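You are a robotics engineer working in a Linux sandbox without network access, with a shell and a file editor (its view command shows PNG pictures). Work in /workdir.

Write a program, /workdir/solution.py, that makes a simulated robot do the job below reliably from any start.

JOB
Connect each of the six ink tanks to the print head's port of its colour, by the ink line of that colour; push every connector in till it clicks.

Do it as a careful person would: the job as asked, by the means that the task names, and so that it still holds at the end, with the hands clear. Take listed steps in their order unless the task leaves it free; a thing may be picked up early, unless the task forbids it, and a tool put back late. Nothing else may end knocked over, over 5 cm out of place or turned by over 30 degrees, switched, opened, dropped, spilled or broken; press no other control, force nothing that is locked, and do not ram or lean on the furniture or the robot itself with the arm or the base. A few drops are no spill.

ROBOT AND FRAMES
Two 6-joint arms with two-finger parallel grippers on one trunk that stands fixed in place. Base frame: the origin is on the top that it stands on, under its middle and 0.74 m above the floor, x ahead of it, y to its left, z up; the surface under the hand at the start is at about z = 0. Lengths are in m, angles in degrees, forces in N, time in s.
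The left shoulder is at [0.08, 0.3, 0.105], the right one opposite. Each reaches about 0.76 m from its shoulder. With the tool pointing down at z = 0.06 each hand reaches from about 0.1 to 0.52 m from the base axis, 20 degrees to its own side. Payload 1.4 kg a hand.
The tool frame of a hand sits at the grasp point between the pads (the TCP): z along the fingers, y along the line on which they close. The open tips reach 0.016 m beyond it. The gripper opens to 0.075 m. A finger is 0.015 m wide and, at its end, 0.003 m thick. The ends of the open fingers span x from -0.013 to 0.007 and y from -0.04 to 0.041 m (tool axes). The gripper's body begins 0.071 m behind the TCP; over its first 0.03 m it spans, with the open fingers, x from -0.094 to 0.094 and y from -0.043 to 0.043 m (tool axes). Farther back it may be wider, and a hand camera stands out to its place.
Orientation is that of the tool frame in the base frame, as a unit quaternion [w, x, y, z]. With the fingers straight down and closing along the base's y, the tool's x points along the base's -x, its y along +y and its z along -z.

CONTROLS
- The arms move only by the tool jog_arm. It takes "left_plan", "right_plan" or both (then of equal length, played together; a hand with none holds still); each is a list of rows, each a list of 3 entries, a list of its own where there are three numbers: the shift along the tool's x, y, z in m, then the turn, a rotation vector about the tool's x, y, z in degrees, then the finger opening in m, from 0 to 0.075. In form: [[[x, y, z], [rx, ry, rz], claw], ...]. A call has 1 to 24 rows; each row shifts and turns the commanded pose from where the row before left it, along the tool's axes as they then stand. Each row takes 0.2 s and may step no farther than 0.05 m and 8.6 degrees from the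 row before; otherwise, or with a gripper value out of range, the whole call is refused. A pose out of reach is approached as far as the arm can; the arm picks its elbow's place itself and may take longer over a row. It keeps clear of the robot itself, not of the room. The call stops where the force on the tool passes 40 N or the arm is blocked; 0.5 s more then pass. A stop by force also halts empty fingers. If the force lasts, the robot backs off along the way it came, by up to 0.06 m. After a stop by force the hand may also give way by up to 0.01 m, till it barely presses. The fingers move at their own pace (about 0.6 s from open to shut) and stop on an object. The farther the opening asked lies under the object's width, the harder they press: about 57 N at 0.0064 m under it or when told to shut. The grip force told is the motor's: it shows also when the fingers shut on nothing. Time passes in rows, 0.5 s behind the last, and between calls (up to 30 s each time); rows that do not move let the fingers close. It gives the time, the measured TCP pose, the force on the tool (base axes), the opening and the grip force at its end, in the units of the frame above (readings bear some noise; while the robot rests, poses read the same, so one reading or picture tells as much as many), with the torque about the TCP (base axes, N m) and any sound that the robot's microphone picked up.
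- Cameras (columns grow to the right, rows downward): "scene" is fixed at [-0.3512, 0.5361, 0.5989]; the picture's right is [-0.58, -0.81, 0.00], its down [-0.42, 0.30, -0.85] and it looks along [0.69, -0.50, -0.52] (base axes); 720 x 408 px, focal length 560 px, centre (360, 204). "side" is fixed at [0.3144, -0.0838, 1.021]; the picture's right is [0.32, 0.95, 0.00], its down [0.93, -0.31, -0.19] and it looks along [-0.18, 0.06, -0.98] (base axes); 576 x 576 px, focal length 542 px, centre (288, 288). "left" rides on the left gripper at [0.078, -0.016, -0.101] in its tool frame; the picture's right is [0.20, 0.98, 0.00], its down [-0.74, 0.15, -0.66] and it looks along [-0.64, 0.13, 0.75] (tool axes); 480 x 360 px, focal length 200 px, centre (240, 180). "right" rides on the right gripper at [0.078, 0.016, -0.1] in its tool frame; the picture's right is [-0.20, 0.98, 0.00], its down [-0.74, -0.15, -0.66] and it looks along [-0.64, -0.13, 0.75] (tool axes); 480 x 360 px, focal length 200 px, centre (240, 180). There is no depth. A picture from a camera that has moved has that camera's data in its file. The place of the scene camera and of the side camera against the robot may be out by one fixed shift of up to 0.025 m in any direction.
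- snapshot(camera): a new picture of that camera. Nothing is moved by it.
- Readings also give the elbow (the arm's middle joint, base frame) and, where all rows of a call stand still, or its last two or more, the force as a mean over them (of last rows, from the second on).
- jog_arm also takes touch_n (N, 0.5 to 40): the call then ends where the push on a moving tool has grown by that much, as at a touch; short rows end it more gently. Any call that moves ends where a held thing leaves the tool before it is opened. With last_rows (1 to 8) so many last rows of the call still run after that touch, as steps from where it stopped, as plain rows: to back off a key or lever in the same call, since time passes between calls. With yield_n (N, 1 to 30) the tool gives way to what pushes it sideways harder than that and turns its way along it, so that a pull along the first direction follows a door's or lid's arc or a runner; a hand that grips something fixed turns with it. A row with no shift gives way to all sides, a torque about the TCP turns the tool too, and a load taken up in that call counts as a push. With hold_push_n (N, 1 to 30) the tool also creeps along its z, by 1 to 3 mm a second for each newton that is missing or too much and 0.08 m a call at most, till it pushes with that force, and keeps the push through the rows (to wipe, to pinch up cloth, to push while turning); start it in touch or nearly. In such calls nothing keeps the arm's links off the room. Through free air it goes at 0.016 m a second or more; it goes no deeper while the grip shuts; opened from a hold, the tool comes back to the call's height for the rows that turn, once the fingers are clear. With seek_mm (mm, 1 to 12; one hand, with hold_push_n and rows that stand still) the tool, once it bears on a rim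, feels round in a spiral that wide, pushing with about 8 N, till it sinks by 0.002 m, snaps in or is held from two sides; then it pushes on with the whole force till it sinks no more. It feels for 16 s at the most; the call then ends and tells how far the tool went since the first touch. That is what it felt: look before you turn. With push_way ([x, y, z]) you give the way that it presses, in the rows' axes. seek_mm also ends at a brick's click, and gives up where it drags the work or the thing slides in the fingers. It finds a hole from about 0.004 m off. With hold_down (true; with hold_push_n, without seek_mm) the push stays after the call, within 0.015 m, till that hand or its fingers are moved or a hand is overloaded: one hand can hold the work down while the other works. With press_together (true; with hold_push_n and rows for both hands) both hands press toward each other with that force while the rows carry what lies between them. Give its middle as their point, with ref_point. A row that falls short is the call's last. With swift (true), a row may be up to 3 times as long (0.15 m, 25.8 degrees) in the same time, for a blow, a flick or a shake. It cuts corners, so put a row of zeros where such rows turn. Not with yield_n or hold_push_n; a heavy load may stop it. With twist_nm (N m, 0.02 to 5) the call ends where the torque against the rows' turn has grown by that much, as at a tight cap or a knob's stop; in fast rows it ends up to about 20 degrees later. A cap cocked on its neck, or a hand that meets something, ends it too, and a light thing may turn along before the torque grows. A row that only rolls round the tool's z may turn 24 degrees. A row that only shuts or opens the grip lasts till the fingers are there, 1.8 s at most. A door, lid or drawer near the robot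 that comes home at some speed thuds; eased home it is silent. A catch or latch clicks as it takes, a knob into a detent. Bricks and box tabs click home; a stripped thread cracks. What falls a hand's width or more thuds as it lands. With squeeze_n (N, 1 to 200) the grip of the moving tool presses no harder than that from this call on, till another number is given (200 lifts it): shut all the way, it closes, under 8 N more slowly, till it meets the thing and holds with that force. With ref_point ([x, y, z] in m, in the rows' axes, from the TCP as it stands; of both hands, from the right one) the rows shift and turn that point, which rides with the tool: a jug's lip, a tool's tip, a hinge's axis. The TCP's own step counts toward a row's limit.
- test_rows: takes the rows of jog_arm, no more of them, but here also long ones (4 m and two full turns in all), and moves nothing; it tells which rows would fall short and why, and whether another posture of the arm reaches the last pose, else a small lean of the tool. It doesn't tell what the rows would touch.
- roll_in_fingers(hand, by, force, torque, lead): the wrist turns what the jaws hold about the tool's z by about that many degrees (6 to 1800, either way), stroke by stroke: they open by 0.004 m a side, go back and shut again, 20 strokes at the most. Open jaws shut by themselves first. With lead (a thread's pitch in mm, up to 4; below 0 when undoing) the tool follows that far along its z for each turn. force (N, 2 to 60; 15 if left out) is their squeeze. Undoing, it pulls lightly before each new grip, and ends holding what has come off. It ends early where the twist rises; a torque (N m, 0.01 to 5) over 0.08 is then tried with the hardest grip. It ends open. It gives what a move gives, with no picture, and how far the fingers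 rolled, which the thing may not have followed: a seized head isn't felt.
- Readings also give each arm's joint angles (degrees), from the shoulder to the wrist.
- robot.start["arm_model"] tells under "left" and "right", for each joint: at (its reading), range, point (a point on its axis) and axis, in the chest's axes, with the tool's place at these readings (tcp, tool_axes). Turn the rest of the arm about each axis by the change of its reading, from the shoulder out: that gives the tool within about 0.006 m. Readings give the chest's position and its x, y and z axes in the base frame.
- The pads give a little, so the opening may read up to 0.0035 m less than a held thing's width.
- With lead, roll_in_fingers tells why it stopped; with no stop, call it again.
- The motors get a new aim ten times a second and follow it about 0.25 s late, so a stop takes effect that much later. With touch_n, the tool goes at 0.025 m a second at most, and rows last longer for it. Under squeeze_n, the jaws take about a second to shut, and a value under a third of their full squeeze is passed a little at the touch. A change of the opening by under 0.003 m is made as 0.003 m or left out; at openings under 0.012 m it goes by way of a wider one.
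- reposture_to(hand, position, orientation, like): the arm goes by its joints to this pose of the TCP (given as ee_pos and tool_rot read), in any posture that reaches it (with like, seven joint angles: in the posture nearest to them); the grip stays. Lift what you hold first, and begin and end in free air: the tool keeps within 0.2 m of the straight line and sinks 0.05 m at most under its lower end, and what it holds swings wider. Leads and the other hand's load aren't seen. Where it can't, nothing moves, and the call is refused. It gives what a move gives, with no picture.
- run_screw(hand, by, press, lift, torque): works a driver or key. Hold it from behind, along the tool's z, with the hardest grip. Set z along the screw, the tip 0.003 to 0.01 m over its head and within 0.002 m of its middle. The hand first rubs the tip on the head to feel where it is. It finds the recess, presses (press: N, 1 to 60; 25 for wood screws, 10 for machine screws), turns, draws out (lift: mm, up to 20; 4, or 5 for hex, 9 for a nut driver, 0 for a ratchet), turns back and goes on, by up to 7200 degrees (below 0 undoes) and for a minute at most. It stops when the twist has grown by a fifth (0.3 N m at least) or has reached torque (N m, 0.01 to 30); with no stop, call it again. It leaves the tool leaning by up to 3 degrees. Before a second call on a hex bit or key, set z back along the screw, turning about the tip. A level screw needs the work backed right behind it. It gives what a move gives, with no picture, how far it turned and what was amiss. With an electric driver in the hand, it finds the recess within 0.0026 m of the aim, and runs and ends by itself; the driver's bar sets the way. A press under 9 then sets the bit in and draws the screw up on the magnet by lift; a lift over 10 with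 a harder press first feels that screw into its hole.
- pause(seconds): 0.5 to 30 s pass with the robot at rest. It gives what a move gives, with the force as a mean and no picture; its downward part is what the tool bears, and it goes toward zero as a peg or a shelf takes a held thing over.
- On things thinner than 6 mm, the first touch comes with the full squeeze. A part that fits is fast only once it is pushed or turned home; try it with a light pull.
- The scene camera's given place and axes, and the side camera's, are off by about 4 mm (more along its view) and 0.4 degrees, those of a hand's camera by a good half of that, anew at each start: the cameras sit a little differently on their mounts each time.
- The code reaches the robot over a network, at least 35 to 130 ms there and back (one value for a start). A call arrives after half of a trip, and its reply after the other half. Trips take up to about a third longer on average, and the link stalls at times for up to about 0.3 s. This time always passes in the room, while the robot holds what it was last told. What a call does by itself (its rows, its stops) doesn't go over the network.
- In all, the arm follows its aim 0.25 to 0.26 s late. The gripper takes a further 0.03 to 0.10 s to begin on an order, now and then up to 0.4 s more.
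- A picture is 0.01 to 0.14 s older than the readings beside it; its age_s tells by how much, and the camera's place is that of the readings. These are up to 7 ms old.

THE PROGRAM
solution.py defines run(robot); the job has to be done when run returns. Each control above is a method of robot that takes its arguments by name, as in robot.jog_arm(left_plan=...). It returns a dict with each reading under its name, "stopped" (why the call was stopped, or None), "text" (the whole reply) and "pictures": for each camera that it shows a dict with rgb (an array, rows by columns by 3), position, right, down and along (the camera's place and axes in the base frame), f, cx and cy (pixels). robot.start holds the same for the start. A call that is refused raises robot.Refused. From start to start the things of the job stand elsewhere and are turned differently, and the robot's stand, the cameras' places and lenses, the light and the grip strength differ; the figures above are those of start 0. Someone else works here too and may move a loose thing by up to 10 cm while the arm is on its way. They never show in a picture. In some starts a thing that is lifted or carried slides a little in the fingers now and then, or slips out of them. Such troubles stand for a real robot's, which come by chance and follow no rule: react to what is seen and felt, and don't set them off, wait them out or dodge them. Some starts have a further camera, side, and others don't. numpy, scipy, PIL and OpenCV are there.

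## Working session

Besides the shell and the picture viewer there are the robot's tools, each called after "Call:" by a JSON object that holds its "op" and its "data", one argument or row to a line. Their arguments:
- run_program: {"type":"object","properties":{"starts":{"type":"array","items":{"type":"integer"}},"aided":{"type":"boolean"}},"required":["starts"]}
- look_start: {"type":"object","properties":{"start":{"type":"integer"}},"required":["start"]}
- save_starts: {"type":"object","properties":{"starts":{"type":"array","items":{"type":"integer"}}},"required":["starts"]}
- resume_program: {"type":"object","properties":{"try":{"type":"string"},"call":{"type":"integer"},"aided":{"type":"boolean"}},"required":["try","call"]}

Start 0 reads:
time_s: 0.0
left_ee_pos: [0.3079, 0.2973, 0.1247]
left_tool_rot: [0.002, -0.002, 1.0, -0.004]
left_ft_force: [-0.8, 0.2, -0.4]
left_wrist_torque: [-0.01, -0.01, -0.03]
left_width: 0.075
left_finger_force: 0.0
left_joint angles: [0.3, 4.1, 0.0, 100.4, 75.3, 89.6, 0.5]
left_elbow: [0.0991, 0.3, 0.3681]
right_ee_pos: [0.3996, -0.2974, 0.1309]
right_tool_rot: [0.003, 0.002, 1.0, 0.003]
right_ft_force: [-0.6, -0.5, 0.5]
right_wrist_torque: [0.0, 0.02, -0.04]
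right_width: 0.075
right_finger_force: 0.0
right_joint angles: [0.3, 24.8, 0.0, 72.8, 81.9, 89.7, 0.4]
right_elbow: [0.191, -0.299, 0.3451]
chest position: [-0.0001, -0.0003, 0.1051]
chest axes: [[1.0, 0.0, 0.0], [0.0, 1.0, 0.0], [0.0, 0.0, 1.0]]
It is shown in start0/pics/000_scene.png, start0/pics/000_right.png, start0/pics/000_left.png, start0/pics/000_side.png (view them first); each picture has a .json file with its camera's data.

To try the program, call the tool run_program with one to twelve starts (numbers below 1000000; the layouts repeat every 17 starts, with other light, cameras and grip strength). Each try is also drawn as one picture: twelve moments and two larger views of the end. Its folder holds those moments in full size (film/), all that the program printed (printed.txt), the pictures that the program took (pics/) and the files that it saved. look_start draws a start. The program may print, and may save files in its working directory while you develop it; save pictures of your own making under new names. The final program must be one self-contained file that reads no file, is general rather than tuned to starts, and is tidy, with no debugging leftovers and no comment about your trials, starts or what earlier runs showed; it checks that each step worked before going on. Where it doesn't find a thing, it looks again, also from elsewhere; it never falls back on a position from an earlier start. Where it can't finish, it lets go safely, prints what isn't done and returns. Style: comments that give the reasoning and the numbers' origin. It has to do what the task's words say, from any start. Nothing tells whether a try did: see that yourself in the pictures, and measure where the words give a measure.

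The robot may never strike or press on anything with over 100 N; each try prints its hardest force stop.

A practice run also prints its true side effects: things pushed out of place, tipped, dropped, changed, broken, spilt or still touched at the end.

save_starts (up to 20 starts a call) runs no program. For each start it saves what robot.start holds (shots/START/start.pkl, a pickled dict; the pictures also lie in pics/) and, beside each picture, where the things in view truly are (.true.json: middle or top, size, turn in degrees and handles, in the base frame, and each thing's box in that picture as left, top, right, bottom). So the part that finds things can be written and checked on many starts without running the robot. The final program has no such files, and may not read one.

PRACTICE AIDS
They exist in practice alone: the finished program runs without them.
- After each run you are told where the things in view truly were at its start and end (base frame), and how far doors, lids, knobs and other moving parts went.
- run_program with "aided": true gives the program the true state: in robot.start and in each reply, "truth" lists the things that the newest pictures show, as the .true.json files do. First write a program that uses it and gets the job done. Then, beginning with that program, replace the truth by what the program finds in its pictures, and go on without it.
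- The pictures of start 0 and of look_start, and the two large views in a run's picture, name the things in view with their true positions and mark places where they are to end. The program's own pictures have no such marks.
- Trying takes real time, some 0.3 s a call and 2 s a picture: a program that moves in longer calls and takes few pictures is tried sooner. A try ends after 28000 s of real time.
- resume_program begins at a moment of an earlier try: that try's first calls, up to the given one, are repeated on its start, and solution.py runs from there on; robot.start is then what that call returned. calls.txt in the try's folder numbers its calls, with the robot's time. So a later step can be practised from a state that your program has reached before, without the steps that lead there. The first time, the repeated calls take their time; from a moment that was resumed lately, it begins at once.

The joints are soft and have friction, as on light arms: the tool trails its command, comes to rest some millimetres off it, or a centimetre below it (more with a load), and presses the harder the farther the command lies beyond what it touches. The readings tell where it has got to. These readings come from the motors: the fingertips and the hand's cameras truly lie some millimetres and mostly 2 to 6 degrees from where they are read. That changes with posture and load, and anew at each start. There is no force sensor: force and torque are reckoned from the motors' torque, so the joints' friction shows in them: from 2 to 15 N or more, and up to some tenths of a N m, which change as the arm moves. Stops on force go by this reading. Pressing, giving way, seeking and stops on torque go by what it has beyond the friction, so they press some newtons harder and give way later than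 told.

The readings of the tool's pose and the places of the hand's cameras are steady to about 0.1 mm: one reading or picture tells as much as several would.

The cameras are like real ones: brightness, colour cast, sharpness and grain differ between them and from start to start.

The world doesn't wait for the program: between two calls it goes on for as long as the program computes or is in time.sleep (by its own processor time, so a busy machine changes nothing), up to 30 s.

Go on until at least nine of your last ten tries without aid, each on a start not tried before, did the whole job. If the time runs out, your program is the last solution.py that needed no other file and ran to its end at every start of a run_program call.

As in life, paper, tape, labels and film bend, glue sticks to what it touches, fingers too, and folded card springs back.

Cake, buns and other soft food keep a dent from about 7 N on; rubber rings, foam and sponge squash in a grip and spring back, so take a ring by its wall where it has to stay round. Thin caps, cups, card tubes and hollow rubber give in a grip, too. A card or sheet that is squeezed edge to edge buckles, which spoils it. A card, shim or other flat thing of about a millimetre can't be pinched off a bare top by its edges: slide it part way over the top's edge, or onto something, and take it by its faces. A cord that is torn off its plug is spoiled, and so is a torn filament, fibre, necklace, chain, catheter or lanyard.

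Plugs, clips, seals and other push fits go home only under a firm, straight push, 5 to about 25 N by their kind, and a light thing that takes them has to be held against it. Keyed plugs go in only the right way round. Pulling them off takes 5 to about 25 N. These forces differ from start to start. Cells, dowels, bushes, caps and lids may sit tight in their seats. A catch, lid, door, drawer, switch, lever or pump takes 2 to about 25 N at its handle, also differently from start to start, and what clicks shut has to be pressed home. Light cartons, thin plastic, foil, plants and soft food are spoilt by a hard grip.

```bash
cd /workdir; ls -laR . | head -50; cat start0/pics/*.json; nproc; free -g; python3 -c "import cv2, scipy, numpy; print(cv2.__version__, scipy.__version__, numpy.__version__)"; pip list 2>/dev/null
```

```text
.:
total 16
drwxr-xr-x  4 agent agent 4096 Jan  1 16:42 .
drwxr-xr-x 22 root  root  4096 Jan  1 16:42 ..
drwxr-xr-x  2 agent agent 4096 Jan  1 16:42 pics
drwxr-xr-x  3 agent agent 4096 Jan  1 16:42 start0

./pics:
total 8
drwxr-xr-x 2 agent agent 4096 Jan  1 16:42 .
drwxr-xr-x 4 agent agent 4096 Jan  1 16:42 ..

./start0:
total 12
drwxr-xr-x 3 agent agent 4096 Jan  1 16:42 .
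drwxr-xr-x 4 agent agent 4096 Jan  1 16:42 ..
drwxr-xr-x 2 agent agent 4096 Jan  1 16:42 pics

./start0/pics:
total 1484
drwxr-xr-x 2 agent agent   4096 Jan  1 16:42 .
drwxr-xr-x 3 agent agent   4096 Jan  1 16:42 ..
-rw-r--r-- 1 agent agent    198 Jan  1  1970 000_left.json
-rw-r--r-- 1 agent agent 259305 Jan  1  1970 000_left.png
-rw-r--r-- 1 agent agent    200 Jan  1  1970 000_right.json
-rw-r--r-- 1 agent agent 262556 Jan  1  1970 000_right.png
-rw-r--r-- 1 agent agent    199 Jan  1  1970 000_scene.json
-rw-r--r-- 1 agent agent 498599 Jan  1  1970 000_scene.png
-rw-r--r-- 1 agent agent    195 Jan  1  1970 000_side.json
-rw-r--r-- 1 agent agent 464138 Jan  1  1970 000_side.png
{"position": [0.229, 0.2813, 0.2246], "right": [-0.2066, 0.9784, -0.0075], "down": [0.7352, 0.1603, 0.6588], "along": [0.6457, 0.1306, -0.7523], "f": 200.1, "cx": 240.0, "cy": 180.0, "age_s": 0.056}{"position": [0.3204, -0.2814, 0.2309], "right": [0.2051, 0.9788, 0.0068], "down": [0.7324, -0.1582, 0.6622], "along": [0.6492, -0.1308, -0.7493], "f": 200.1, "cx": 240.0, "cy": 180.0, "age_s": 0.038}{"position": [-0.3512, 0.5361, 0.5989], "right": [-0.5808, -0.8141, 0.0], "down": [-0.4247, 0.303, -0.8531], "along": [0.6945, -0.4955, -0.5217], "f": 560.5, "cx": 360.0, "cy": 204.0, "age_s": 0.026}{"position": [0.3144, -0.0838, 1.021], "right": [0.3186, 0.9479, 0.0], "down": [0.9308, -0.3129, -0.1888], "along": [-0.179, 0.0602, -0.982], "f": 542.1, "cx": 288.0, "cy": 288.0, "age_s": 0.027}2
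               total        used        free      shared  buff/cache   available
Mem:               3           0           3           0           0           3
Swap:              0           0           0
4.12.0 1.16.1 2.3.5
```

View /workdir/start0/pics/000_scene.png

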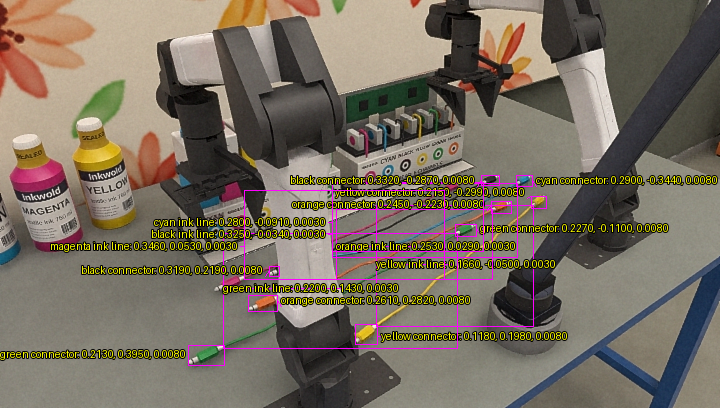

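View /workdir/start0/pics/000_right.png

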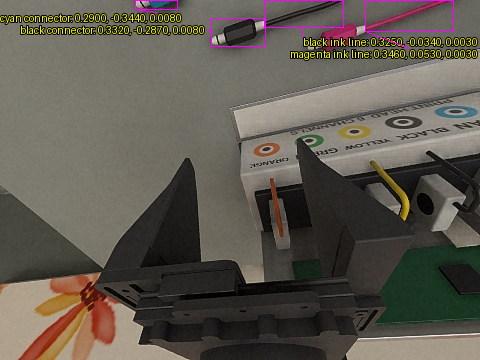

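View /workdir/start0/pics/000_left.png

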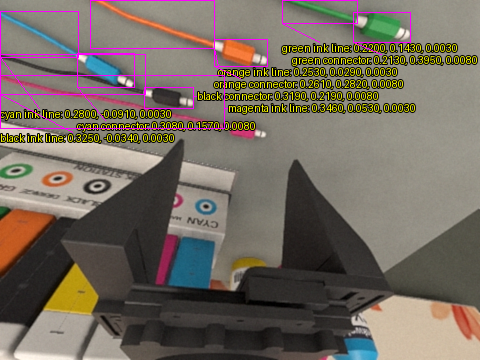

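View /workdir/start0/pics/000_side.png

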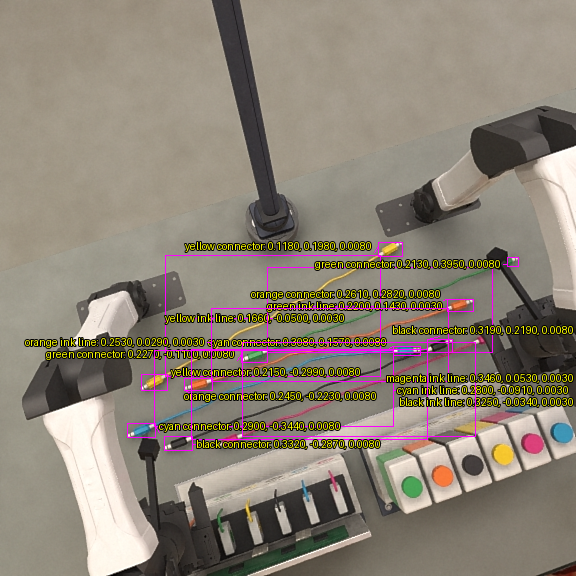

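Call:
{"op": "save_starts", "data": {
  "starts": [0,1,2,3,4,5,6,7,8,9,10,11,12,13,14,15,16]
}}

```text
shots/0: start.pkl, pics/000_scene.true.json, pics/000_right.true.json, pics/000_left.true.json, pics/000_side.true.json
shots/1: start.pkl, pics/000_scene.true.json, pics/000_right.true.json, pics/000_left.true.json, pics/000_side.true.json
shots/2: start.pkl, pics/000_scene.true.json, pics/000_right.true.json, pics/000_left.true.json, pics/000_side.true.json
shots/3: start.pkl, pics/000_scene.true.json, pics/000_right.true.json, pics/000_left.true.json, pics/000_side.true.json
shots/4: start.pkl, pics/000_scene.true.json, pics/000_right.true.json, pics/000_left.true.json, pics/000_side.true.json
shots/5: start.pkl, pics/000_scene.true.json, pics/000_right.true.json, pics/000_left.true.json, pics/000_side.true.json
shots/6: start.pkl, pics/000_scene.true.json, pics/000_right.true.json, pics/000_left.true.json, pics/000_side.true.json
shots/7: start.pkl, pics/000_scene.true.json, pics/000_right.true.json, pics/000_left.true.json, pics/000_side.true.json
shots/8: start.pkl, pics/000_scene.true.json, pics/000_right.true.json, pics/000_left.true.json, pics/000_side.true.json
shots/9: start.pkl, pics/000_scene.true.json, pics/000_right.true.json, pics/000_left.true.json, pics/000_side.true.json
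shots/10: start.pkl, pics/000_scene.true.json, pics/000_right.true.json, pics/000_left.true.json, pics/000_side.true.json
shots/11: start.pkl, pics/000_scene.true.json, pics/000_right.true.json, pics/000_left.true.json, pics/000_side.true.json
shots/12: start.pkl, pics/000_scene.true.json, pics/000_right.true.json, pics/000_left.true.json, pics/000_side.true.json
shots/13: start.pkl, pics/000_scene.true.json, pics/000_right.true.json, pics/000_left.true.json, pics/000_side.true.json
shots/14: start.pkl, pics/000_scene.true.json, pics/000_right.true.json, pics/000_left.true.json, pics/000_side.true.json
shots/15: start.pkl, pics/000_scene.true.json, pics/000_right.true.json, pics/000_left.true.json, pics/000_side.true.json
shots/16: start.pkl, pics/000_scene.true.json, pics/000_right.true.json, pics/000_left.true.json, pics/000_side.true.json
```

```bash
cd /workdir; ls shots/0 shots/0/pics; cat shots/0/pics/000_side.true.json; echo; cat shots/0/pics/000_scene.true.json; echo; python3 -c "
import pickle
s=pickle.load(open('shots/0/start.pkl','rb'))
for k,v in s.items():
    if k=='pictures':
        for c,p in v.items(): print(c,{a:(b if a!='rgb' else b.shape) for a,b in p.items()})
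    else: print(k,':',v)
"
```

```text
shots/0:
pics
start.pkl

shots/0/pics:
000_left.json
000_left.png
000_left.true.json
000_right.json
000_right.png
000_right.true.json
000_scene.json
000_scene.png
000_scene.true.json
000_side.json
000_side.png
000_side.true.json
{"time_s": 0.0, "things": [{"name": "yellow ink line", "centre": [0.166, -0.05, 0.003], "corners": [[0.123, 0.175, 0.008], [0.123, 0.175, 0.008], [0.21, -0.276, 0.008], [0.21, -0.276, 0.008]], "top_z": 0.008, "box": [165, 255, 380, 376]}, {"name": "yellow connector", "centre": [0.118, 0.198, 0.008], "size": [0.015, 0.015, 0.05], "yaw": 11.0, "tilt": 90, "foot_top_z": [0.0, 0.015], "box": [378, 242, 402, 256]}, {"name": "yellow connector", "centre": [0.215, -0.299, 0.008], "size": [0.015, 0.015, 0.05], "yaw": 11.0, "tilt": 90, "foot_top_z": [0.0, 0.015], "box": [141, 374, 167, 390]}, {"name": "green ink line", "centre": [0.22, 0.143, 0.003], "corners": [[0.214, 0.372, 0.008], [0.214, 0.372, 0.008], [0.227, -0.087, 0.008], [0.227, -0.087, 0.008]], "top_z": 0.008, "box": [267, 267, 492, 352]}, {"name": "green connector", "centre": [0.213, 0.395, 0.008], "size": [0.015, 0.015, 0.05], "yaw": 2.0, "tilt": 90, "foot_top_z": [0.0, 0.015], "box": [507, 257, 518, 266]}, {"name": "green connector", "centre": [0.227, -0.11, 0.008], "size": [0.015, 0.015, 0.05], "yaw": 2.0, "tilt": 90, "foot_top_z": [0.0, 0.015], "box": [241, 349, 267, 362]}, {"name": "cyan ink line", "centre": [0.28, -0.091, 0.003], "corners": [[0.301, 0.135, 0.008], [0.301, 0.135, 0.008], [0.288, -0.321, 0.008], [0.288, -0.321, 0.008]], "top_z": 0.008, "box": [154, 350, 393, 426]}, {"name": "cyan connector", "centre": [0.308, 0.157, 0.008], "size": [0.015, 0.015, 0.05], "yaw": -17.0, "tilt": 90, "foot_top_z": [0.0, 0.015], "box": [393, 346, 420, 355]},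 {"name": "cyan connector", "centre": [0.29, -0.344, 0.008], "size": [0.015, 0.015, 0.05], "yaw": 4.0, "tilt": 90, "foot_top_z": [0.0, 0.015], "box": [127, 423, 155, 437]}, {"name": "orange ink line", "centre": [0.253, 0.029, 0.003], "corners": [[0.26, 0.259, 0.008], [0.245, -0.2, 0.008], [0.245, -0.2, 0.008], [0.26, 0.259, 0.008]], "top_z": 0.008, "box": [211, 308, 448, 381]}, {"name": "orange connector", "centre": [0.261, 0.282, 0.008], "size": [0.015, 0.015, 0.05], "yaw": -1.0, "tilt": 90, "foot_top_z": [0.0, 0.015], "box": [447, 299, 473, 311]}, {"name": "orange connector", "centre": [0.245, -0.223, 0.008], "size": [0.015, 0.015, 0.05], "yaw": -2.0, "tilt": 90, "foot_top_z": [0.0, 0.015], "box": [184, 378, 212, 390]}, {"name": "black ink line", "centre": [0.325, -0.034, 0.003], "corners": [[0.32, 0.196, 0.008], [0.32, 0.196, 0.008], [0.331, -0.264, 0.008], [0.331, -0.264, 0.008]], "top_z": 0.008, "box": [191, 349, 427, 439]}, {"name": "black connector", "centre": [0.319, 0.219, 0.008], "size": [0.015, 0.015, 0.05], "yaw": 2.0, "tilt": 90, "foot_top_z": [0.0, 0.015], "box": [427, 339, 452, 352]}, {"name": "black connector", "centre": [0.332, -0.287, 0.008], "size": [0.015, 0.015, 0.05], "yaw": 1.0, "tilt": 90, "foot_top_z": [0.0, 0.015], "box": [164, 436, 192, 450]}, {"name": "magenta ink line", "centre": [0.346, 0.053, 0.003], "corners": [[0.335, 0.283, 0.008], [0.335, 0.283, 0.008], [0.356, -0.177, 0.008], [0.356, -0.177, 0.008]], "top_z": 0.008, "box": [242, 342, 475, 436]}]}
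{"time_s": 0.0, "things": [{"name": "yellow ink line", "centre": [0.166, -0.05, 0.003], "corners": [[0.123, 0.175, 0.008], [0.123, 0.175, 0.008], [0.21, -0.276, 0.008], [0.21, -0.276, 0.008]], "top_z": 0.008, "box": [376, 205, 533, 326]}, {"name": "yellow connector", "centre": [0.118, 0.198, 0.008], "size": [0.015, 0.015, 0.05], "yaw": 11.0, "tilt": 90, "foot_top_z": [0.0, 0.015], "box": [355, 324, 377, 344]}, {"name": "yellow connector", "centre": [0.215, -0.299, 0.008], "size": [0.015, 0.015, 0.05], "yaw": 11.0, "tilt": 90, "foot_top_z": [0.0, 0.015], "box": [531, 196, 546, 208]}, {"name": "green ink line", "centre": [0.22, 0.143, 0.003], "corners": [[0.214, 0.372, 0.008], [0.214, 0.372, 0.008], [0.227, -0.087, 0.008], [0.227, -0.087, 0.008]], "top_z": 0.008, "box": [223, 233, 457, 348]}, {"name": "green connector", "centre": [0.213, 0.395, 0.008], "size": [0.015, 0.015, 0.05], "yaw": 2.0, "tilt": 90, "foot_top_z": [0.0, 0.015], "box": [188, 345, 224, 365]}, {"name": "green connector", "centre": [0.227, -0.11, 0.008], "size": [0.015, 0.015, 0.05], "yaw": 2.0, "tilt": 90, "foot_top_z": [0.0, 0.015], "box": [455, 224, 476, 236]}, {"name": "cyan ink line", "centre": [0.28, -0.091, 0.003], "corners": [[0.301, 0.135, 0.008], [0.301, 0.135, 0.008], [0.288, -0.321, 0.008], [0.288, -0.321, 0.008]], "top_z": 0.008, "box": [332, 183, 517, 257]}, {"name": "cyan connector", "centre": [0.308, 0.157, 0.008], "size": [0.015, 0.015, 0.05], "yaw": -17.0, "tilt": 90, "foot_top_z": [0.0, 0.015]}, {"name": "cyan connector", "centre": [0.29, -0.344, 0.008], "size": [0.015, 0.015, 0.05], "yaw": 4.0, "tilt": 90, "foot_top_z": [0.0, 0.015], "box": [516, 175, 532, 186]}, {"name": "orange ink line", "centre": [0.253, 0.029, 0.003], "corners": [[0.26, 0.259, 0.008], [0.245, -0.2, 0.008], [0.245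, -0.2, 0.008], [0.26, 0.259, 0.008]], "top_z": 0.008, "box": [336, 209, 492, 279]}, {"name": "orange connector", "centre": [0.261, 0.282, 0.008], "size": [0.015, 0.015, 0.05], "yaw": -1.0, "tilt": 90, "foot_top_z": [0.0, 0.015], "box": [248, 295, 277, 311]}, {"name": "orange connector", "centre": [0.245, -0.223, 0.008], "size": [0.015, 0.015, 0.05], "yaw": -2.0, "tilt": 90, "foot_top_z": [0.0, 0.015], "box": [491, 201, 511, 213]}, {"name": "black ink line", "centre": [0.325, -0.034, 0.003], "corners": [[0.32, 0.196, 0.008], [0.32, 0.196, 0.008], [0.331, -0.264, 0.008], [0.331, -0.264, 0.008]], "top_z": 0.008, "box": [332, 182, 483, 251]}, {"name": "black connector", "centre": [0.319, 0.219, 0.008], "size": [0.015, 0.015, 0.05], "yaw": 2.0, "tilt": 90, "foot_top_z": [0.0, 0.015], "box": [269, 266, 279, 276]}, {"name": "black connector", "centre": [0.332, -0.287, 0.008], "size": [0.015, 0.015, 0.05], "yaw": 1.0, "tilt": 90, "foot_top_z": [0.0, 0.015], "box": [481, 175, 499, 185]}, {"name": "magenta ink line", "centre": [0.346, 0.053, 0.003], "corners": [[0.335, 0.283, 0.008], [0.335, 0.283, 0.008], [0.356, -0.177, 0.008], [0.356, -0.177, 0.008]], "top_z": 0.008, "box": [244, 190, 444, 279]}]}
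stopped : None
text : time_s: 0.0
left_ee_pos: [0.3079, 0.2973, 0.1247]
left_tool_rot: [0.002, -0.002, 1.0, -0.004]
left_ft_force: [-0.8, 0.2, -0.4]
left_wrist_torque: [-0.01, -0.01, -0.03]
left_width: 0.075
left_finger_force: 0.0
left_joint angles: [0.3, 4.1, 0.0, 100.4, 75.3, 89.6, 0.5]
left_elbow: [0.0991, 0.3, 0.3681]
right_ee_pos: [0.3996, -0.2974, 0.1309]
right_tool_rot: [0.003, 0.002, 1.0, 0.003]
right_ft_force: [-0.6, -0.5, 0.5]
right_wrist_torque: [0.0, 0.02, -0.04]
right_width: 0.075
right_finger_force: 0.0
right_joint angles: [0.3, 24.8, 0.0, 72.8, 81.9, 89.7, 0.4]
right_elbow: [0.191, -0.299, 0.3451]
chest position: [-0.0001, -0.0003, 0.1051]
chest axes: [[1.0, 0.0, 0.0], [0.0, 1.0, 0.0], [0.0, 0.0, 1.0]]
time_s : 0.0
left_ee_pos : [0.3079, 0.2973, 0.1247]
left_tool_rot : [0.002, -0.002, 1.0, -0.004]
left_ft_force : [-0.8, 0.2, -0.4]
left_wrist_torque : [-0.01, -0.01, -0.03]
left_width : 0.075
left_finger_force : 0.0
left_joint angles : [0.3, 4.1, 0.0, 100.4, 75.3, 89.6, 0.5]
left_elbow : [0.0991, 0.3, 0.3681]
right_ee_pos : [0.3996, -0.2974, 0.1309]
right_tool_rot : [0.003, 0.002, 1.0, 0.003]
right_ft_force : [-0.6, -0.5, 0.5]
right_wrist_torque : [0.0, 0.02, -0.04]
right_width : 0.075
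right_finger_force : 0.0
right_joint angles : [0.3, 24.8, 0.0, 72.8, 81.9, 89.7, 0.4]
right_elbow : [0.191, -0.299, 0.3451]
chest position : [-0.0001, -0.0003, 0.1051]
chest axes : [[1.0, 0.0, 0.0], [0.0, 1.0, 0.0], [0.0, 0.0, 1.0]]
scene {'position': array([-0.3512,  0.5361,  0.5989]), 'right': array([-0.5808, -0.8141,  0.    ]), 'down': array([-0.4247,  0.303 , -0.8531]), 'along': array([ 0.6945, -0.4955, -0.5217]), 'f': 560.5, 'cx': 360.0, 'cy': 204.0, 'age_s': 0.026, 'rgb': (408, 720, 3)}
right {'position': array([ 0.3204, -0.2814,  0.2309]), 'right': array([0.2051, 0.9788, 0.0068]), 'down': array([ 0.7324, -0.1582,  0.6622]), 'along': array([ 0.6492, -0.1308, -0.7493]), 'f': 200.1, 'cx': 240.0, 'cy': 180.0, 'age_s': 0.038, 'rgb': (360, 480, 3)}
left {'position': array([0.229 , 0.2813, 0.2246]), 'right': array([-0.2066,  0.9784, -0.0075]), 'down': array([0.7352, 0.1603, 0.6588]), 'along': array([ 0.6457,  0.1306, -0.7523]), 'f': 200.1, 'cx': 240.0, 'cy': 180.0, 'age_s': 0.056, 'rgb': (360, 480, 3)}
side {'position': array([ 0.3144, -0.0838,  1.021 ]), 'right': array([0.3186, 0.9479, 0.    ]), 'down': array([ 0.9308, -0.3129, -0.1888]), 'along': array([-0.179 ,  0.0602, -0.982 ]), 'f': 542.1, 'cx': 288.0, 'cy': 288.0, 'age_s': 0.027, 'rgb': (576, 576, 3)}
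arm_model : {'left': {'at': [0.28, 4.1, 0.0, 100.4, 75.32, 89.59, 0.49], 'range': [[-148.0, 173.0], [-88.0, 118.0], [0.0, 0.0], [2.0, 175.0], [-88.0, 88.0], [2.0, 178.0], [-118.0, 118.0]], 'point': [[0.06, 0.3, -0.0409], [0.08, 0.2999, 0.0], [0.08, 0.2999, 0.0], [0.0989, 0.2998, 0.2634], [0.3511, 0.2985, 0.2601], [0.3908, 0.2984, 0.1862], [0.3514, 0.2983, 0.1508]], 'axis': [[0.0, 0.0, -1.0], [0.0049, 1.0, 0.0], [0.0, 0.0, 0.0], [0.0049, 1.0, 0.0], [0.0049, 1.0, 0.0], [1.0, -0.0049, 0.0032], [-0.0032, 0.0072, 1.0]], 'slides': [False, False, False, False, False, False, False], 'tcp': [0.3079, 0.2972, 0.0197], 'tool_axes': [[-1.0, -0.0037, -0.0032], [-0.0037, 1.0, -0.0072], [0.0032, -0.0072, -1.0]]}, 'right': {'at': [0.26, 24.82, 0.0, 72.8, 81.93, 89.72, 0.41], 'range': [[-148.0, 173.0], [-88.0, 118.0], [0.0, 0.0], [2.0, 175.0], [-88.0, 88.0], [2.0, 178.0], [-118.0, 118.0]], 'point': [[0.06, -0.3, -0.0409], [0.08, -0.2999, 0.0], [0.08, -0.2999, 0.0], [0.1908, -0.2994, 0.2396], [0.4416, -0.2982, 0.2666], [0.4817, -0.2981, 0.1929], [0.4425, -0.2981, 0.1573]], 'axis': [[0.0, 0.0, 1.0], [-0.0046, 1.0, 0.0], [0.0, 0.0, 0.0], [-0.0046, 1.0, 0.0], [-0.0046, 1.0, 0.0], [-1.0, -0.0046, -0.0078], [0.0078, 0.005, -1.0]], 'slides': [False, False, False, False, False, False, False], 'tcp': [0.3995, -0.2973, 0.026], 'tool_axes': [[-1.0, 0.0026, -0.0078], [0.0026, 1.0, 0.005], [0.0078, 0.005, -1.0]]}}
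```

View /workdir/shots/0/pics/000_side.png

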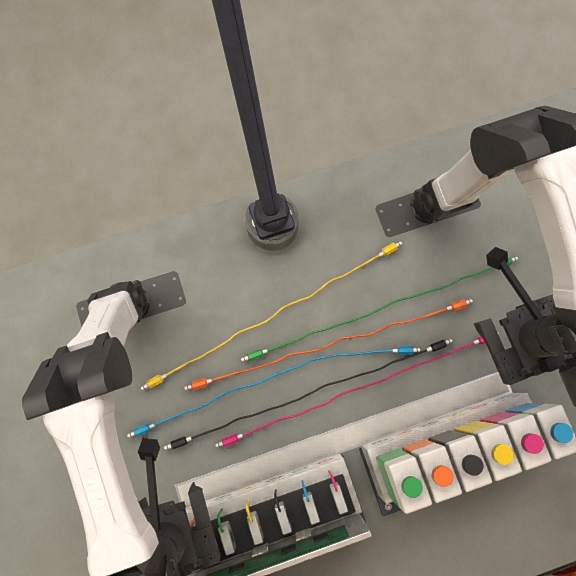

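View /workdir/shots/0/pics/000_scene.png

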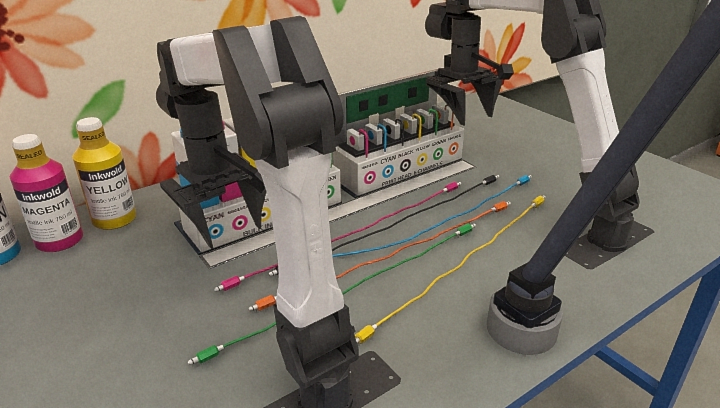

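```bash
cd /workdir; mkdir -p viz; cat > mont.py <<'E'
import cv2, numpy as np, sys
def mont(files, cols, out, scale=1.0, labels=None):
    ims=[]
    for i,f in enumerate(files):
        im=cv2.imread(f) if isinstance(f,str) else f
        if im is None: continue
        im=cv2.resize(im,None,fx=scale,fy=scale,interpolation=cv2.INTER_AREA if scale<1 else cv2.INTER_CUBIC)
        if labels: cv2.putText(im,str(labels[i]),(5,20),0,0.6,(0,255,255),2)
        ims.append(im)
    h=max(i.shape[0] for i in ims); w=max(i.shape[1] for i in ims)
    rows=(len(ims)+cols-1)//cols
    M=np.zeros((rows*h,cols*w,3),np.uint8)
    for k,im in enumerate(ims):
        M[(k//cols)*h:(k//cols)*h+im.shape[0],(k%cols)*w:(k%cols)*w+im.shape[1]]=im
    cv2.imwrite(out,M)
E
python3 -c "
from mont import *
mont([f'shots/{i}/pics/000_side.png' for i in range(1,10)],3,'viz/side_a.png',0.9,list(range(1,10)))
mont([f'shots/{i}/pics/000_side.png' for i in range(10,17)],3,'viz/side_b.png',0.9,list(range(10,17)))
mont([f'shots/{i}/pics/000_scene.png' for i in range(1,9)],2,'viz/scene_a.png',1,list(range(1,9)))
mont([f'shots/{i}/pics/000_scene.png' for i in range(9,17)],2,'viz/scene_b.png',1,list(range(9,17)))
"
```

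```text
(no output)
```

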